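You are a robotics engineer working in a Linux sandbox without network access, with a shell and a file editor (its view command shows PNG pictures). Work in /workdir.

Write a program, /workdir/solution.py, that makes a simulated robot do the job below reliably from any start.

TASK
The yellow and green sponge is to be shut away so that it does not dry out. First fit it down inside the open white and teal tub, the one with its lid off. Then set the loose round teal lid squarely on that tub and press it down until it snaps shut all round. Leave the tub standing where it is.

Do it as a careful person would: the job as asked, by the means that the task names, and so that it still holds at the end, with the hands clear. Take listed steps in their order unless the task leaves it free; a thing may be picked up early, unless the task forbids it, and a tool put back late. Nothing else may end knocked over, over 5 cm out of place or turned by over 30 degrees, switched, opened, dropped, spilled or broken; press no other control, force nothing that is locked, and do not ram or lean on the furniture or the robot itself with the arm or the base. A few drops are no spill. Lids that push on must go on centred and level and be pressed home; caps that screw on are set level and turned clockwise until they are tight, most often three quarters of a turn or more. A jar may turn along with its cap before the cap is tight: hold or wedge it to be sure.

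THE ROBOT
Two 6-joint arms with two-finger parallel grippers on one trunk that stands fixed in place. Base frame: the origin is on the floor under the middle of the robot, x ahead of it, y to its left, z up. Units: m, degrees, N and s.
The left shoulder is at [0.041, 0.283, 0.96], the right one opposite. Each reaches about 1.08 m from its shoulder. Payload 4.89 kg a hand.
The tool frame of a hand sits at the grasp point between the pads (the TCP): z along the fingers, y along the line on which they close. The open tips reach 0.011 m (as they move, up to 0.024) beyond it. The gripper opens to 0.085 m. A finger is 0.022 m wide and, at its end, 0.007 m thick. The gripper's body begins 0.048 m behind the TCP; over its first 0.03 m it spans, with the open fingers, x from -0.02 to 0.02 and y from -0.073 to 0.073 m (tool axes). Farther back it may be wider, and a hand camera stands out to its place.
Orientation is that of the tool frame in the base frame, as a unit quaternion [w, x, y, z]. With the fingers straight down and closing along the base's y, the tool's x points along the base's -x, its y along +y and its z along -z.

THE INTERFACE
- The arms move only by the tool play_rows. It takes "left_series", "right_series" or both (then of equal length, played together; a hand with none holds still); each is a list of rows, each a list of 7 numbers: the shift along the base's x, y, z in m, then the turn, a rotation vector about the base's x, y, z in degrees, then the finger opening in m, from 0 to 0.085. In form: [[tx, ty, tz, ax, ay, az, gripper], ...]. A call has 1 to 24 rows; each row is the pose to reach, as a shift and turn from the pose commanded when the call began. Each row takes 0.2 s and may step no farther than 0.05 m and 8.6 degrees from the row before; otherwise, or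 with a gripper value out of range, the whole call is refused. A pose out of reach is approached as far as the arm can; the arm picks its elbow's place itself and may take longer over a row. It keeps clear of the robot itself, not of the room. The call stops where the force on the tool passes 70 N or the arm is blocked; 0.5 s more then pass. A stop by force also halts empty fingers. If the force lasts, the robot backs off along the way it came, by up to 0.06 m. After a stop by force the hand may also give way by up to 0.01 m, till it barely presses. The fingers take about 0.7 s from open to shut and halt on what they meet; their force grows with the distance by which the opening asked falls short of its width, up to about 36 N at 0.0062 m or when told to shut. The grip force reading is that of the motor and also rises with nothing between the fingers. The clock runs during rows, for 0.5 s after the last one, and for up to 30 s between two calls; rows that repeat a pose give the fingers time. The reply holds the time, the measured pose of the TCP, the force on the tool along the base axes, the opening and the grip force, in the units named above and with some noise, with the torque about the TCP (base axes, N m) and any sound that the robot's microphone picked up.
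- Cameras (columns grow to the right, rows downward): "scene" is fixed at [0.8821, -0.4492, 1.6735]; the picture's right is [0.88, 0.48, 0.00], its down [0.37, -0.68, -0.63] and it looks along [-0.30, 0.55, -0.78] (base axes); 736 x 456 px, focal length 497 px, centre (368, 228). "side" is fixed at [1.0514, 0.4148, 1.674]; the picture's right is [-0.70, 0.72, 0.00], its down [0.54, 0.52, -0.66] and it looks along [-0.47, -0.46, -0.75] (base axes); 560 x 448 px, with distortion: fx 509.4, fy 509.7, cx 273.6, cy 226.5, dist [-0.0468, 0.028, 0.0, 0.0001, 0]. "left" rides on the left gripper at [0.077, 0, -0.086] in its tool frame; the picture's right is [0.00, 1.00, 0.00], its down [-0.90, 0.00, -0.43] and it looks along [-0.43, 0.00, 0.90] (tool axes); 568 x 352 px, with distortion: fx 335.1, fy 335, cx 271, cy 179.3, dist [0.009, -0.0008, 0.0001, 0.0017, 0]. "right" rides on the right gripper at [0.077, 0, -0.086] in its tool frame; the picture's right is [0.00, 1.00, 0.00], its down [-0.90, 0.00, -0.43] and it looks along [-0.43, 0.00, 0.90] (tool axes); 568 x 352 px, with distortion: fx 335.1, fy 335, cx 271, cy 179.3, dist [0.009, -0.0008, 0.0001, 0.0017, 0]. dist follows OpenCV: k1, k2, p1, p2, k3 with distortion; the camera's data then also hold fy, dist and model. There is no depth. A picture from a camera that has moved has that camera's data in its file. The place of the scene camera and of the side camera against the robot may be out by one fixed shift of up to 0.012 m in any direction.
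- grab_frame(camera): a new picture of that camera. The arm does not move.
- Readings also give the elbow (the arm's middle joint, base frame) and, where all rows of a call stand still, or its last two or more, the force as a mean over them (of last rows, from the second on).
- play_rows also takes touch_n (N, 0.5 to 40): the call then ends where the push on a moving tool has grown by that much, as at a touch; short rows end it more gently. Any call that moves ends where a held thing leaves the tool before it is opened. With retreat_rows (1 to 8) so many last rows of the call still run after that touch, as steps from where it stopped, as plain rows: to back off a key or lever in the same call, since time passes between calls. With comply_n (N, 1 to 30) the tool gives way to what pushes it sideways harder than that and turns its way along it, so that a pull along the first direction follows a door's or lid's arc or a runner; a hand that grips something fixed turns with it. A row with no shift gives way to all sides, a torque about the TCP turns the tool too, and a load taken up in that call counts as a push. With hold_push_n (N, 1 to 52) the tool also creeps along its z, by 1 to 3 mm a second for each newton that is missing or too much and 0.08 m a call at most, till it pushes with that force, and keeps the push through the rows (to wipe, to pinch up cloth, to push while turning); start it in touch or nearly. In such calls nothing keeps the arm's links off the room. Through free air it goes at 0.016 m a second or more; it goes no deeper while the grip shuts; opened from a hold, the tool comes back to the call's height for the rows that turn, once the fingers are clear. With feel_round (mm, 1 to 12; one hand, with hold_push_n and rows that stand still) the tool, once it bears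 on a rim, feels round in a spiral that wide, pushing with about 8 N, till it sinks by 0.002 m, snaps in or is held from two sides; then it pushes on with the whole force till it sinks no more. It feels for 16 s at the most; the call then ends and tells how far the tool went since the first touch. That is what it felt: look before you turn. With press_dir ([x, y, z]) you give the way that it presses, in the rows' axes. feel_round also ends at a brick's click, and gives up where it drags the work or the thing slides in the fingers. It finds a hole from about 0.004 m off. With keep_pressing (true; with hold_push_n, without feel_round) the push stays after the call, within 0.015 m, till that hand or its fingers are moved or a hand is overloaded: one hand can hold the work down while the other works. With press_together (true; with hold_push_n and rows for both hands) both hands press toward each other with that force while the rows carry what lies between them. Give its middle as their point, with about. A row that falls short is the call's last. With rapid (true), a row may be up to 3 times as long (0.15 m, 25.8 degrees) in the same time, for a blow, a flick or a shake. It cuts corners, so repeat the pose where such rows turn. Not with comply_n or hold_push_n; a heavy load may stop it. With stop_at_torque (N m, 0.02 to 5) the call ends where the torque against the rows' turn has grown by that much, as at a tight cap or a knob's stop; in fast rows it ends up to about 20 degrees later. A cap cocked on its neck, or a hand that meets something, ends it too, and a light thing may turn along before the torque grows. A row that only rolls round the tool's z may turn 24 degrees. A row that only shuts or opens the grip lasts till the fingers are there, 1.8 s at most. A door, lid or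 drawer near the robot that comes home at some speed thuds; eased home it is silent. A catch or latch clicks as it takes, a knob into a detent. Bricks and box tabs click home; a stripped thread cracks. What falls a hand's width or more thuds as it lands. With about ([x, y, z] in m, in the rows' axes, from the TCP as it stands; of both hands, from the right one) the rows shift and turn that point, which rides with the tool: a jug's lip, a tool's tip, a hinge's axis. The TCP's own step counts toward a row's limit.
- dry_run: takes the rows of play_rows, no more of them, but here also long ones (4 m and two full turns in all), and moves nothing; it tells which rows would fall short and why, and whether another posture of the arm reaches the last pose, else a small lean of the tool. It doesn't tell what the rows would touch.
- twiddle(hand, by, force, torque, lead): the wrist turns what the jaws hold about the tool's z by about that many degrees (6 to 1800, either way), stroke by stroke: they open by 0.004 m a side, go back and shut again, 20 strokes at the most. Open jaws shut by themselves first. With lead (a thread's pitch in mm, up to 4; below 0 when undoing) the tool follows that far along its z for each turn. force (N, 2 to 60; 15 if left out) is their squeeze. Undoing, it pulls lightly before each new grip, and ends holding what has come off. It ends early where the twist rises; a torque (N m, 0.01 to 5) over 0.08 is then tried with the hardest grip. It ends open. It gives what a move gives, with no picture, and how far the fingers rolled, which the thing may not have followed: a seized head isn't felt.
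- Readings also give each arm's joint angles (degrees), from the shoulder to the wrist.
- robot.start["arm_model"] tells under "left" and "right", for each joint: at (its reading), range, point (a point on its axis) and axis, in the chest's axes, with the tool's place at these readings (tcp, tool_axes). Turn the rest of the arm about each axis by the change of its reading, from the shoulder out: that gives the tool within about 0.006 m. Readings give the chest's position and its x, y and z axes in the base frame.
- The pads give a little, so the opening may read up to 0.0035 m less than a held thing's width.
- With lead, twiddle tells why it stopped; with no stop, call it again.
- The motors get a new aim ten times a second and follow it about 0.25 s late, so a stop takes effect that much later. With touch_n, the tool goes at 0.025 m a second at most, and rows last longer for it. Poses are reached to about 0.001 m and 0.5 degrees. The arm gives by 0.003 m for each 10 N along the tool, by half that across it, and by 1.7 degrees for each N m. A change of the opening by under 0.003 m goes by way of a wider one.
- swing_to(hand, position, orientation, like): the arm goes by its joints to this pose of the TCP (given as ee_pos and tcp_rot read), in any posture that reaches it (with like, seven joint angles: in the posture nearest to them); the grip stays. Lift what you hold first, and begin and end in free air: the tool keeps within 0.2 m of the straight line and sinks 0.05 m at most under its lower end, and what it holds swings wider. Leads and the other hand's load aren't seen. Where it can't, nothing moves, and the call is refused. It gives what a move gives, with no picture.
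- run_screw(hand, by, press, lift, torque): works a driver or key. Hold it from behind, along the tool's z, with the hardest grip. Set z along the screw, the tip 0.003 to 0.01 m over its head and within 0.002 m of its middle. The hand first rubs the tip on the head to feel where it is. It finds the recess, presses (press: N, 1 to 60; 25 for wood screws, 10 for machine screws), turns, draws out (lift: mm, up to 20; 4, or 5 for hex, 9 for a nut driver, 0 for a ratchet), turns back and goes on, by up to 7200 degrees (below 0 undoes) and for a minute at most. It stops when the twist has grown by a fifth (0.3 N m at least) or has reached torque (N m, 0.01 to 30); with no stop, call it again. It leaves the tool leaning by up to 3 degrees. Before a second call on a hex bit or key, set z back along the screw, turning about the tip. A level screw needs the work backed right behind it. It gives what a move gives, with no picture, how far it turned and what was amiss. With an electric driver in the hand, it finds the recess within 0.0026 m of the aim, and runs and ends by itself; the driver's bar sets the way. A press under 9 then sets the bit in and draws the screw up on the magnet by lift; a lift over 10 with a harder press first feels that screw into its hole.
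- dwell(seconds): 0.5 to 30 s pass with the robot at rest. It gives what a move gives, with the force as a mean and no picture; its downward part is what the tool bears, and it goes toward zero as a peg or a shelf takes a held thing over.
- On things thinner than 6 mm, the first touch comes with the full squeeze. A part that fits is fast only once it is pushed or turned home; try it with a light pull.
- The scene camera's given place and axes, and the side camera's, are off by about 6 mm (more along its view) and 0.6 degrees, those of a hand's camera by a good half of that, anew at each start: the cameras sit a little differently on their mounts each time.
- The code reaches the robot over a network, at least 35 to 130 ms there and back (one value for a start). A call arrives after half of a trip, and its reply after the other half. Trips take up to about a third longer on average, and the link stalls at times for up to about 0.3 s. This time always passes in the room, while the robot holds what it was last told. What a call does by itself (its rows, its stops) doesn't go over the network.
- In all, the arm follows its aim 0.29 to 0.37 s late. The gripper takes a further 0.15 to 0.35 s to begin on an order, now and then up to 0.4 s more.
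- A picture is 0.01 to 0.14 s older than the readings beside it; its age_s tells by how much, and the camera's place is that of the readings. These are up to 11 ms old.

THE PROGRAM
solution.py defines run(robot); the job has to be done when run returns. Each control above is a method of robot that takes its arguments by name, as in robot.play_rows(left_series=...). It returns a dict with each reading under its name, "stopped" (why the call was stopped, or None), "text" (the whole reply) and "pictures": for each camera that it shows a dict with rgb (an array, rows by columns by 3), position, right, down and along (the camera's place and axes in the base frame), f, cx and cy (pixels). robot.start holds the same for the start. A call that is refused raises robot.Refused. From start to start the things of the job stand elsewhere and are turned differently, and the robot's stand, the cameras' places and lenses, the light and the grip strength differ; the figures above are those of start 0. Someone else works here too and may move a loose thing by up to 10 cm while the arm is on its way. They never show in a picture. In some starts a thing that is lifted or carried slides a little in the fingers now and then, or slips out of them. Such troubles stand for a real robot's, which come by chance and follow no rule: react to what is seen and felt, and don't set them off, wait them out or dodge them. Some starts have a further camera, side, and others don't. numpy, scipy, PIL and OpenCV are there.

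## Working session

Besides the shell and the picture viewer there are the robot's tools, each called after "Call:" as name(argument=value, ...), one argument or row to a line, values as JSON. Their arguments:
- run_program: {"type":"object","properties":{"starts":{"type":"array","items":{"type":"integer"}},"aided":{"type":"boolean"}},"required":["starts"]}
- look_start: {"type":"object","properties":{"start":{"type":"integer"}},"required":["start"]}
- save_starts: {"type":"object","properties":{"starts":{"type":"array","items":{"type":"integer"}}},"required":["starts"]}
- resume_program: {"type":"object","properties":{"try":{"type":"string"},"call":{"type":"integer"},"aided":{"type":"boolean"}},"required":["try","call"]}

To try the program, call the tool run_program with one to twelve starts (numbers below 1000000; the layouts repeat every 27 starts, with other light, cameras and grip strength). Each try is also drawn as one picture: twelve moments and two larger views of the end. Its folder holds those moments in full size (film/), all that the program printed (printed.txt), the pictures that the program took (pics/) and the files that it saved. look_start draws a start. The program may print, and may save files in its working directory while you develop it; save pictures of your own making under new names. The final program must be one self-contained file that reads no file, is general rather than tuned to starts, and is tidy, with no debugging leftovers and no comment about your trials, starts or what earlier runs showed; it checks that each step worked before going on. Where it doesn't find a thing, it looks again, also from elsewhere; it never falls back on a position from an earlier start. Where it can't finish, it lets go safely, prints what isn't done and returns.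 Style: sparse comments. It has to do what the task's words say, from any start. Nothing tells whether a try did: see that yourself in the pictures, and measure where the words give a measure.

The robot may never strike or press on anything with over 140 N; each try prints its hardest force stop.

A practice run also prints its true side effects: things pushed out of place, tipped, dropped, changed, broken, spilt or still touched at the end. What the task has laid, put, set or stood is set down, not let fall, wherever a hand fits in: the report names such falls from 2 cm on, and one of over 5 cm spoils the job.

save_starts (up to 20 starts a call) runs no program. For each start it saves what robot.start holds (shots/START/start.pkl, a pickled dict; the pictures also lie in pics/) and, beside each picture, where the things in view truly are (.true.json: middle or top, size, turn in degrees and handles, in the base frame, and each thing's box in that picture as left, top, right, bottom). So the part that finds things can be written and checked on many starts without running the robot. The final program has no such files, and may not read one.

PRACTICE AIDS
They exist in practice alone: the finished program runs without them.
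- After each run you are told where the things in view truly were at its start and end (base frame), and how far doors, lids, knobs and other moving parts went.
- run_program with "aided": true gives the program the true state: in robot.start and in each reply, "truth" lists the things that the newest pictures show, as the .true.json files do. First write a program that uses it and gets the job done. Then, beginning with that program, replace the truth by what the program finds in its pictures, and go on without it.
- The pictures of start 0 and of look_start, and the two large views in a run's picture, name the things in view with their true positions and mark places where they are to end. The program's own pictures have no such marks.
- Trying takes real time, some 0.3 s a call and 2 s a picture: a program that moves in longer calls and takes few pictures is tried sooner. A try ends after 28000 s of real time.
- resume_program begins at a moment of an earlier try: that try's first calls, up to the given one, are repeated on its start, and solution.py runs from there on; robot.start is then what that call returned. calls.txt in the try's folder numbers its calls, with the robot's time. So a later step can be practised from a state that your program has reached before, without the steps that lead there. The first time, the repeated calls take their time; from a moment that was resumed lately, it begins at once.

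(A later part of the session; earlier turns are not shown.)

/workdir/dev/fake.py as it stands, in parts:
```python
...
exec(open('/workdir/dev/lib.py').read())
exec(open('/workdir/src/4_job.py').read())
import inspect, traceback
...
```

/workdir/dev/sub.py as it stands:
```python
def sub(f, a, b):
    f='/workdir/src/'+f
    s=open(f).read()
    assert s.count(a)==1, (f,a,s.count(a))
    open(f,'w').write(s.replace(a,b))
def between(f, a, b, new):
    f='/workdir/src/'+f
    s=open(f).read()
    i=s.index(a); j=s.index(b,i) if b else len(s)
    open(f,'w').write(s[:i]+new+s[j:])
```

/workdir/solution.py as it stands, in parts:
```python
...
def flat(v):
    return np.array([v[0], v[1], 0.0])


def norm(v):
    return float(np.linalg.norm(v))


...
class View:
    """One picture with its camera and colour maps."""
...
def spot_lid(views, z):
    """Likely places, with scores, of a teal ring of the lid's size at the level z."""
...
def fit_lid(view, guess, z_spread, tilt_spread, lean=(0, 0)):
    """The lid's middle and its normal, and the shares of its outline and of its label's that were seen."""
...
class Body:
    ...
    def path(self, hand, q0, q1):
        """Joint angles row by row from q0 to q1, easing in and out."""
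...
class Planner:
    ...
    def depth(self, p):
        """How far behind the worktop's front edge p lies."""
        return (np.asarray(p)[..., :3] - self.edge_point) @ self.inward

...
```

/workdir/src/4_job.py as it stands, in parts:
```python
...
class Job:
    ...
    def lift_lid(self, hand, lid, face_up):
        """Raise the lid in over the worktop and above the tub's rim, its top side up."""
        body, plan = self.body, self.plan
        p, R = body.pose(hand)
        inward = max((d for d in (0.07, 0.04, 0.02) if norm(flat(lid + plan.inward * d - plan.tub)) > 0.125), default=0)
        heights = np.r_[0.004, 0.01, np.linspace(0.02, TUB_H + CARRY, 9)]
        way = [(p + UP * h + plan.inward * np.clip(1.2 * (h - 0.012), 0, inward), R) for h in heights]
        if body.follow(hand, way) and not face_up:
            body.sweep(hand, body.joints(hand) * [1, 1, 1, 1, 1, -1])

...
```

View /tmp/end3738.png

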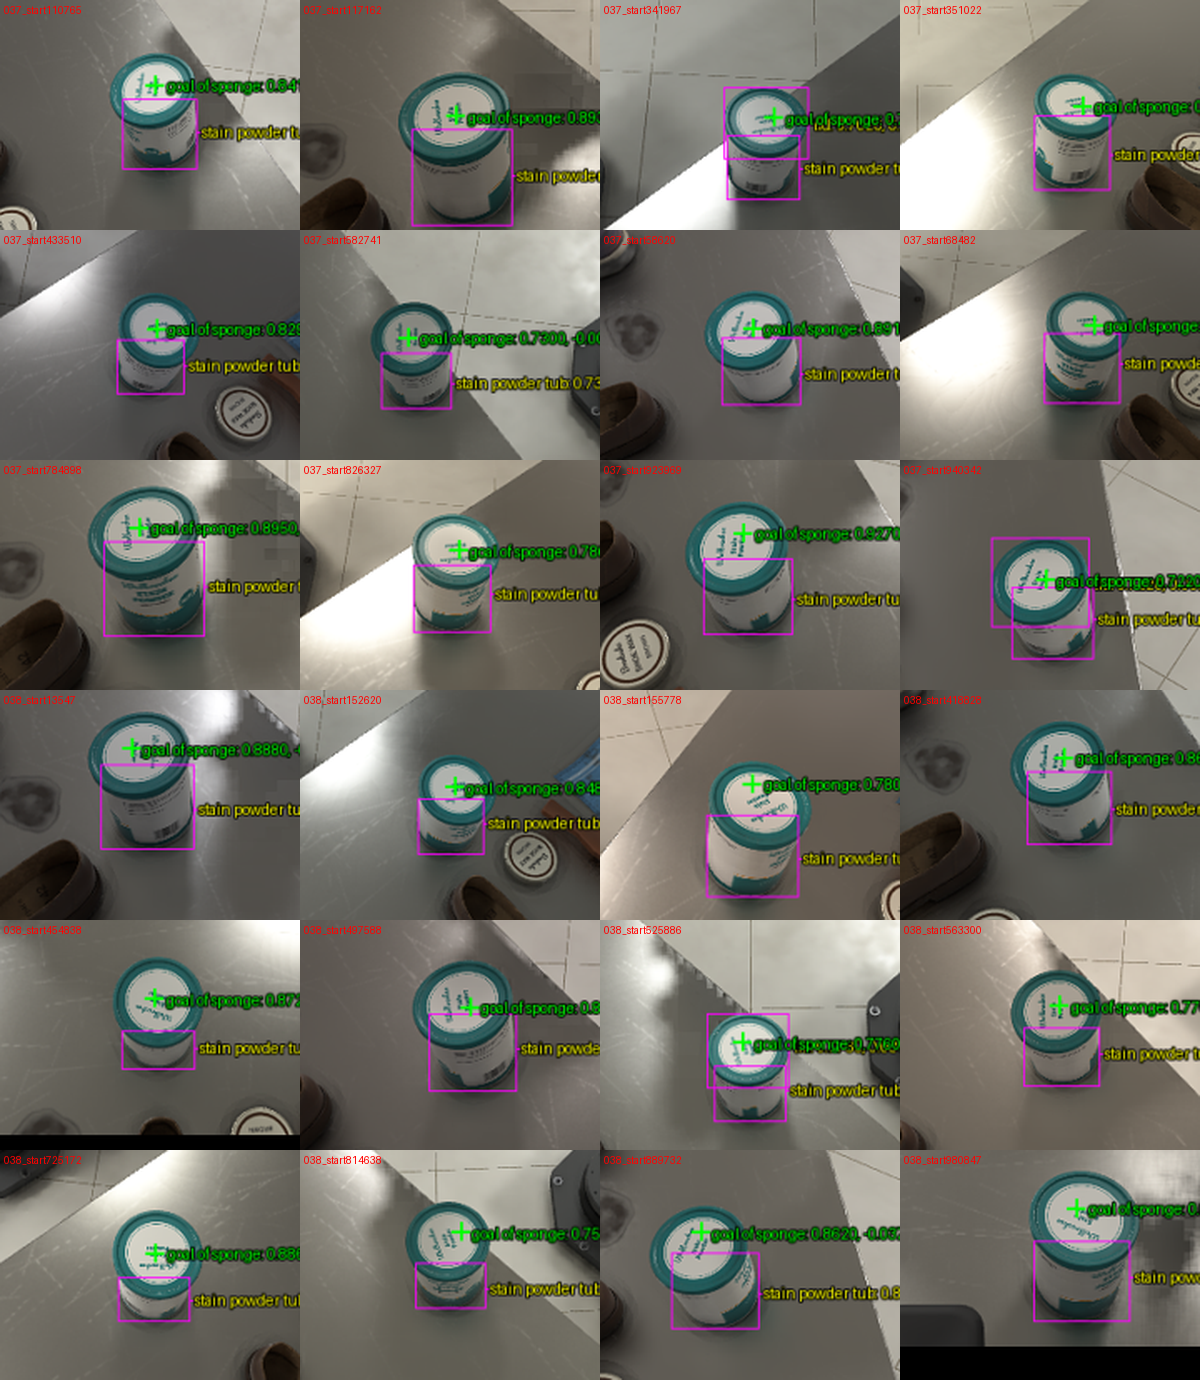

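View /tmp/038_start13547.png

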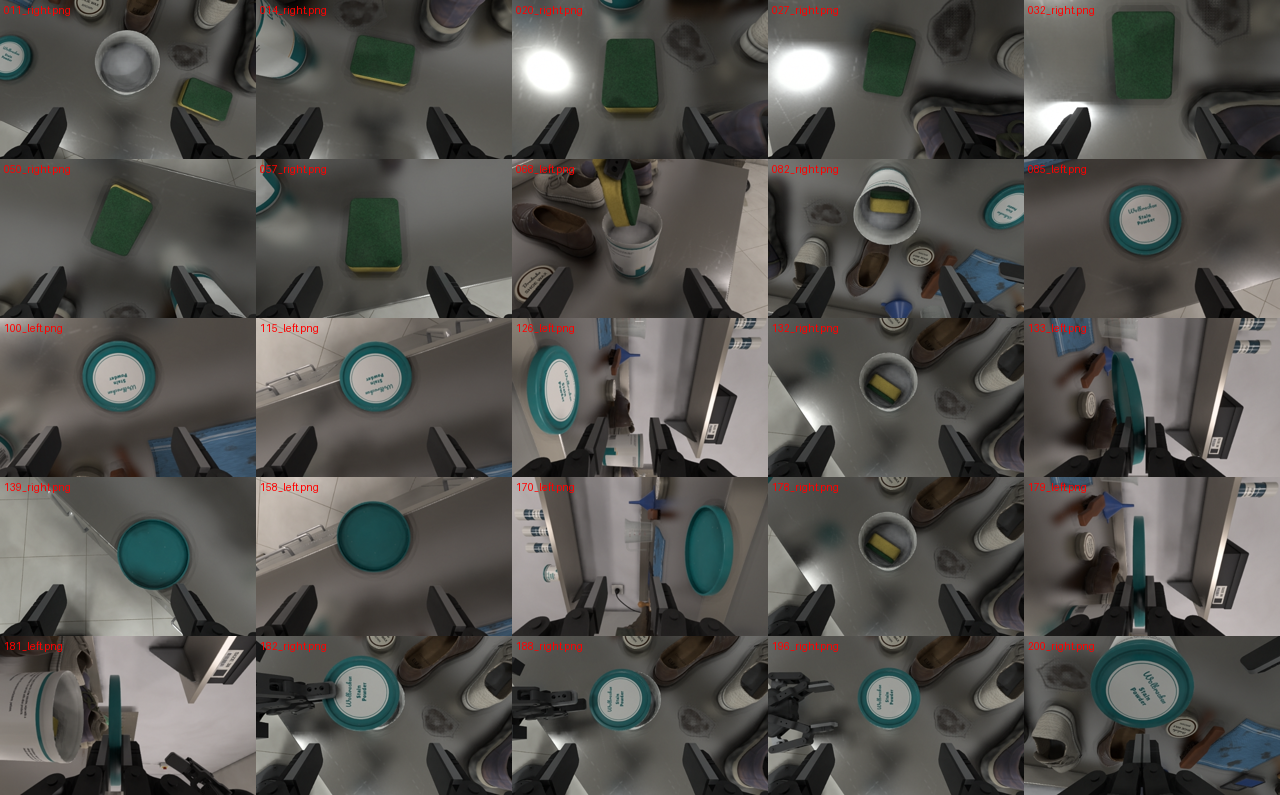

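```bash
cd /workdir && cat > /tmp/dr.py <<'E'
import sys,glob,json,numpy as np
sys.path.insert(0,'/workdir')
import solution as S
from PIL import Image
np.set_printoptions(precision=3,suppress=True)
cam=np.array([[0,1,0],[-0.903,0,-0.43],[-0.43,0,0.903]])
def load(d,n):
    d=f'/workdir/runs/{d}/pics/'
    j=json.load(open(d+n+'.json')); j['rgb']=np.array(Image.open(d+n+'.png').convert('RGB'))
    A=np.array([j[k] for k in('right','down','along')]); R=A.T@cam
    return S.View(j),np.array(j['position'])-R@S.CAMERA_AT,R
for d,ns in (('034_start727600',('106_left','126_right')),('038_start13547',('115_left','139_right'))):
    for n in ns:
        v,p,R=load(d,n); g=S.spot_lid([v],0.863)[0][1]; print(d,n,S.fit_lid(v,g,0.001,2)[0])
print(load('038_start13547','133_left')[1])
E
python3 /tmp/dr.py; grep -n "" runs/038_start13547/calls.txt | sed -n 112,128p | cut -d: -f2 | paste - - - -; echo; sed -n 104,116p runs/034_start727600/calls.txt | paste - - - -; cat dev/fault.py; cat dev/fl.py | head -30; python3 dev/fl.py 027 2>&1 | tail -30
```

```text
034_start727600 106_left [0.7   0.192 0.863]
034_start727600 126_right [0.745 0.202 0.863]
038_start13547 115_left [0.696 0.199 0.863]
038_start13547 139_right [0.715 0.151 0.863]
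[0.711 0.202 1.039]
112 243.2 s play_rows	113 245.9 s play_rows	114 249.3 s swing_to	115 253.5 s play_rows
116 255.2 s play_rows	117 256.9 s play_rows	118 259.8 s play_rows	119 261.1 s play_rows
120 263.0 s play_rows	121 264.3 s play_rows	122 266.1 s play_rows	123 268.0 s play_rows
124 269.2 s play_rows	125 271.3 s play_rows	126 271.3 s grab_frame	127 273.5 s play_rows
128 277.5 s play_rows			

104 249.4 s play_rows	105 251.2 s play_rows	106 253.0 s play_rows	107 256.1 s play_rows
108 257.4 s play_rows	109 260.0 s play_rows	110 261.4 s play_rows	111 263.2 s play_rows
112 265.4 s play_rows	113 266.8 s play_rows	114 269.0 s play_rows	115 269.1 s grab_frame
116 271.3 s play_rows			
FAULTS = FAULT_LIST
_init = Job.__init__
def init(self, robot):
    _init(self, robot)
    t = TRUE(robot.start, 'stain powder tub')
    import random
    self.fault = random.Random(str(robot.start['left_ee_pos']) + str(robot.start['right_ee_pos'])).choice(FAULTS)
    self.body.job = self
    print('fault', self.fault)
Job.__init__ = init
def drop(body, hand, wide):
    body.robot.play_rows(**{hand + '_series': [[0] * 6 + [wide]] * 3})
    body.play(hand, [[0] * 6 + [body.opening[hand]]] * 3)
    body.job.fault = None
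    NOTE('DROPPED', TRUE(body.reply, 'lid'))
_follow = Body.follow
def follow(self, hand, poses, settle=2, **options):
    job, poses = self.job, list(poses)
    f = job.fault
    if f and self.load[hand] and f.startswith('sponge' if len(self.load[hand]) == 2 else 'lid'):
        for i, (p, R) in enumerate(poses):
            c = p + R @ np.mean([b[:3] for b in self.load[hand]], axis=0)
            d, h = norm(flat(c - job.plan.tub)), c[2] - job.plan.table
            if {'low': h > 0.07, 'high': h > 0.16, 'near': d < 0.1, 'rim': d < 0.045, 'over': d < 0.026}[f.split('_')[1]]:
                _follow(self, hand, poses[:i + 1], settle=0, **options)
                drop(self, hand, 0.08 if f[0] == 's' else 0.025)
                return False
    return _follow(self, hand, poses, settle, **options)
Body.follow = follow
FAULT_LIST = ['sponge_low','sponge_high','sponge_near','sponge_rim','sponge_over','lid_low']
```

```bash
cd /workdir && cp solution.py dev/final_v2.py && cp -r src src_v2 && python3 - <<'E'
exec(open('dev/sub.py').read())
sub('4_job.py','''        inward = max((d for d in (0.07, 0.04, 0.02) if norm(flat(lid + plan.inward * d - plan.tub)) > 0.125), default=0)
''','''        # Well in from the edge, a lid that slips out stays on the worktop.
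        depths = np.arange(0, np.clip(plan.depth(plan.tub) - 0.035, 0.075, 0.115), 0.01)
        inward = max(itertools.takewhile(lambda d: norm(flat(lid + plan.inward * d - plan.tub)) > 0.125, depths),
                     default=0)
''')
E
echo "FAULT_LIST = ['lid_high']" > dev/fl_high.py; python3 dev/build.py dev dev/fl_high.py dev/fault.py; cat dev/build.py; timeout 500 python3 dev/fake.py 0 81 2>&1 | grep -v "ok \[\]"
```

```text
1579 lines
import sys
dev = len(sys.argv) > 1 and sys.argv[1] == 'dev'
parts = ['0_head', '1_see', '2_arm', '3_plan'] + (['dev_log'] if dev else []) + ['4_job']
text = '\n\n\n'.join(open(f'/workdir/src/{p}.py').read().strip('\n') for p in parts) + '\n'
if not dev:
    text = ''.join(l for l in text.splitlines(True) if not l.rstrip().endswith('# DEV'))
for extra in sys.argv[2:]:
    text += '\n\n' + open(extra).read()
compile(text, 'solution.py', 'exec')
open('/workdir/solution.py', 'w').write(text)
print(len(text.splitlines()), 'lines')
4 lid [0.067 0.037] tub [ 0.87 -0.04] when 0 calls 111 ok ['relay'] 4s
39 lid [-0.047 -0.012] tub [0.703 0.108] when 0 calls 103 ok ['drag lid'] 4s
49 tub [-0.053 -0.035] tub [ 0.826 -0.094] when 0 calls 112 ok ['relay'] 4s
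54 tub [0.066 0.069] tub [0.801 0.073] when 0 calls 104 ok ['drag lid'] 4s
58 sponge [-0.049  0.026] tub [ 0.87 -0.04] when 0 calls 107 ok ['relay'] 4s
59 lid [ 0.022 -0.042] tub [0.82  0.023] when 0 calls 106 ok ['drag lid'] 4s
61 sponge [ 0.011 -0.08 ] tub [0.776 0.083] when 0 calls 110 ok ['relay'] 5s
69 tub [-0.091 -0.015] tub [0.687 0.016] when 0 calls 108 ok ['relay'] 5s
```

Call:
run_program(
  starts=[0,1,3,4,7,10,12,13,17,20,21,26],
  aided=true,
)

```text
start 0: the program ran to its end; ended at 351 s after 155 calls; force stops 0; side effects: none; picture: runs/039_start0/film.png
truly, at the start (base frame, m): sponge middle [0.868, -0.094, 0.874]; stain powder tub middle [0.735, 0.004, 0.921], turned 56.0 degrees
truly, at the end (base frame, m): sponge middle [0.728, -0.007, 0.909]; stain powder tub middle [0.734, 0.0, 0.921], turned 57.0 degrees
truly, parts that move: top drawer slides from 0 (shut) to 440 (open) mm: 0 at the start, 0 to 0 on the way, 0 at the end; second drawer slides from 0 (shut) to 440 (open) mm: 0 at the start, 0 to 0 on the way, 0 at the end; right cupboard door turns from 0 (shut) to 95 (open) degrees: 0 at the start, 0 to 0 on the way, 0 at the end
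fault lid_high
The sponge is in the tub and the lid has snapped shut.

start 1: the program ran to its end; ended at 354 s after 180 calls; force stops 0; side effects: powder tub1/cap on the floor; picture: runs/039_start1/film.png
truly, at the start (base frame, m): sponge middle [0.896, -0.232, 0.874]; stain powder tub middle [0.863, -0.033, 0.921], turned -112.0 degrees
truly, at the end (base frame, m): sponge middle [0.852, -0.04, 0.909]; stain powder tub middle [0.858, -0.034, 0.921], turned -112.0 degrees
truly, parts that move: top drawer slides from 0 (shut) to 440 (open) mm: 0 at the start, 0 to 0 on the way, 0 at the end; second drawer slides from 0 (shut) to 440 (open) mm: 0 at the start, 0 to 0 on the way, 0 at the end; right cupboard door turns from 0 (shut) to 95 (open) degrees: 0 at the start, 0 to 0 on the way, 0 at the end
fault lid_high
Not done: the lid is not snapped shut (the lid was not found).

start 3: the program ran to its end; ended at 357 s after 158 calls; force stops 0; side effects: none; picture: runs/039_start3/film.png
truly, at the start (base frame, m): sponge middle [0.821, -0.33, 0.874]; stain powder tub middle [0.894, -0.056, 0.921], turned -81.0 degrees
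truly, at the end (base frame, m): sponge middle [0.884, -0.061, 0.909]; stain powder tub middle [0.893, -0.057, 0.921], turned -79.0 degrees
truly, parts that move: top drawer slides from 0 (shut) to 440 (open) mm: 0 at the start, 0 to 0 on the way, 0 at the end; second drawer slides from 0 (shut) to 440 (open) mm: 0 at the start, 0 to 0 on the way, 0 at the end; right cupboard door turns from 0 (shut) to 95 (open) degrees: 0 at the start, 0 to 0 on the way, 0 at the end
fault lid_high
The sponge is in the tub and the lid has snapped shut.

start 4: the program ran to its end; ended at 409 s after 181 calls; force stops 0; side effects: none; picture: runs/039_start4/film.png
truly, at the start (base frame, m): sponge middle [0.924, -0.208, 0.874]; stain powder tub middle [0.87, -0.04, 0.921], turned 2.0 degrees
truly, at the end (base frame, m): sponge middle [0.861, -0.041, 0.909]; stain powder tub middle [0.868, -0.043, 0.921], turned 3.0 degrees
truly, parts that move: top drawer slides from 0 (shut) to 440 (open) mm: 0 at the start, 0 to 0 on the way, 0 at the end; second drawer slides from 0 (shut) to 440 (open) mm: 0 at the start, 0 to 0 on the way, 0 at the end; right cupboard door turns from 0 (shut) to 95 (open) degrees: 0 at the start, 0 to 0 on the way, 0 at the end
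fault lid_high
The sponge is in the tub and the lid has snapped shut.

start 7: the program ran to its end; ended at 351 s after 156 calls; force stops 0; side effects: none; picture: runs/039_start7/film.png
truly, at the start (base frame, m): sponge middle [0.909, -0.138, 0.874]; stain powder tub middle [0.776, 0.083, 0.921], turned -43.0 degrees
truly, at the end (base frame, m): sponge middle [0.767, 0.074, 0.909]; stain powder tub middle [0.776, 0.08, 0.921], turned -44.0 degrees; lid middle [0.776, 0.08, 0.982], turned 66.0 degrees
truly, parts that move: top drawer slides from 0 (shut) to 440 (open) mm: 0 at the start, 0 to 0 on the way, 0 at the end; right cupboard door turns from 0 (shut) to 95 (open) degrees: 0 at the start, 0 to 0 on the way, 0 at the end
fault lid_high
The sponge is in the tub and the lid has snapped shut.

start 10: the program ran to its end; ended at 353 s after 153 calls; force stops 0; side effects: none; picture: runs/039_start10/film.png
truly, at the start (base frame, m): sponge middle [0.866, -0.474, 0.874]; stain powder tub middle [0.945, -0.091, 0.921], turned 27.0 degrees
truly, at the end (base frame, m): sponge middle [0.935, -0.099, 0.909]; stain powder tub middle [0.943, -0.095, 0.921], turned 26.0 degrees
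truly, parts that move: top drawer slides from 0 (shut) to 440 (open) mm: 0 at the start, 0 to 0 on the way, 0 at the end; second drawer slides from 0 (shut) to 440 (open) mm: 0 at the start, 0 to 0 on the way, 0 at the end; right cupboard door turns from 0 (shut) to 95 (open) degrees: 0 at the start, 0 to 0 on the way, 0 at the end
fault lid_high
The sponge is in the tub and the lid has snapped shut.

start 12: the program ran to its end; ended at 369 s after 154 calls; force stops 0; side effects: none; picture: runs/039_start12/film.png
truly, at the start (base frame, m): sponge middle [0.712, -0.135, 0.874]; stain powder tub middle [0.703, 0.108, 0.921], turned -77.0 degrees; lid middle [0.77, 0.25, 0.863], turned -90.0 degrees
truly, at the end (base frame, m): sponge middle [0.694, 0.099, 0.909]; stain powder tub middle [0.701, 0.103, 0.921], turned -80.0 degrees; lid middle [0.701, 0.103, 0.982], turned 62.0 degrees
truly, parts that move: top drawer slides from 0 (shut) to 440 (open) mm: 0 at the start, 0 to 0 on the way, 0 at the end; second drawer slides from 0 (shut) to 440 (open) mm: 0 at the start, 0 to 0 on the way, 0 at the end; right cupboard door turns from 0 (shut) to 95 (open) degrees: 0 at the start, 0 to 0 on the way, 0 at the end
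fault lid_high
The sponge is in the tub and the lid has snapped shut.

start 13: the program ran to its end; ended at 347 s after 152 calls; force stops 0; side effects: none; picture: runs/039_start13/film.png
truly, at the start (base frame, m): sponge middle [0.727, -0.149, 0.874]; stain powder tub middle [0.723, 0.055, 0.921], turned 30.0 degrees
truly, at the end (base frame, m): sponge middle [0.715, 0.047, 0.909]; stain powder tub middle [0.723, 0.052, 0.921], turned 28.0 degrees; lid middle [0.723, 0.052, 0.982], turned 66.0 degrees
truly, parts that move: top drawer slides from 0 (shut) to 440 (open) mm: 0 at the start, 0 to 0 on the way, 0 at the end; right cupboard door turns from 0 (shut) to 95 (open) degrees: 0 at the start, 0 to 0 on the way, 0 at the end
fault lid_high
The sponge is in the tub and the lid has snapped shut.

start 17: the program ran to its end; ended at 360 s after 178 calls; force stops 0; side effects: powder tub1/cap on the floor; picture: runs/039_start17/film.png
truly, at the start (base frame, m): sponge middle [0.803, -0.368, 0.874]; stain powder tub middle [0.768, -0.17, 0.921], turned -141.0 degrees
truly, at the end (base frame, m): sponge middle [0.754, -0.179, 0.909]; stain powder tub middle [0.763, -0.172, 0.921], turned -143.0 degrees
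truly, parts that move: top drawer slides from 0 (shut) to 440 (open) mm: 0 at the start, 0 to 0 on the way, 0 at the end; second drawer slides from 0 (shut) to 440 (open) mm: 0 at the start, 0 to 0 on the way, 0 at the end; right cupboard door turns from 0 (shut) to 95 (open) degrees: 0 at the start, 0 to 0 on the way, 0 at the end
fault lid_high
Not done: the lid is not snapped shut (the lid was not found).

start 20: the program ran to its end; ended at 400 s after 180 calls; force stops 0; side effects: none; picture: runs/039_start20/film.png
truly, at the start (base frame, m): sponge middle [0.905, -0.262, 0.874]; stain powder tub middle [0.889, -0.08, 0.921], turned 50.0 degrees
truly, at the end (base frame, m): sponge middle [0.879, -0.081, 0.909]; stain powder tub middle [0.888, -0.082, 0.921], turned 51.0 degrees
truly, parts that move: top drawer slides from 0 (shut) to 440 (open) mm: 0 at the start, 0 to 0 on the way, 0 at the end; second drawer slides from 0 (shut) to 440 (open) mm: 0 at the start, 0 to 0 on the way, 0 at the end; right cupboard door turns from 0 (shut) to 95 (open) degrees: 0 at the start, 0 to 0 on the way, 0 at the end
fault lid_high
The sponge is in the tub and the lid has snapped shut.

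start 21: the program ran to its end; ended at 378 s after 167 calls; force stops 0; side effects: none; picture: runs/039_start21/film.png
truly, at the start (base frame, m): sponge middle [0.846, -0.383, 0.874]; stain powder tub middle [0.75, 0.03, 0.921], turned 132.0 degrees
truly, at the end (base frame, m): sponge middle [0.739, 0.024, 0.909]; stain powder tub middle [0.75, 0.029, 0.921], turned 133.0 degrees
truly, parts that move: top drawer slides from 0 (shut) to 440 (open) mm: 0 at the start, 0 to 0 on the way, 0 at the end; right cupboard door turns from 0 (shut) to 95 (open) degrees: 0 at the start, 0 to 0 on the way, 0 at the end
fault lid_high
The sponge is in the tub and the lid has snapped shut.

start 26: the program ran to its end; ended at 891 s after 506 calls; force stops 0; side effects: none; picture: runs/039_start26/film.png
truly, at the start (base frame, m): sponge middle [0.832, -0.41, 0.874]; stain powder tub middle [0.781, -0.026, 0.921], turned -104.0 degrees
truly, at the end (base frame, m): sponge middle [0.771, -0.032, 0.909]; stain powder tub middle [0.779, -0.028, 0.921], turned -103.0 degrees
truly, parts that move: top drawer slides from 0 (shut) to 440 (open) mm: 0 at the start, 0 to 0 on the way, 0 at the end; second drawer slides from 0 (shut) to 440 (open) mm: 0 at the start, 0 to 0 on the way, 0 at the end; right cupboard door turns from 0 (shut) to 95 (open) degrees: 0 at the start, 0 to 0 on the way, 0 at the end
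fault lid_high
The sponge is in the tub and the lid has snapped shut.
```

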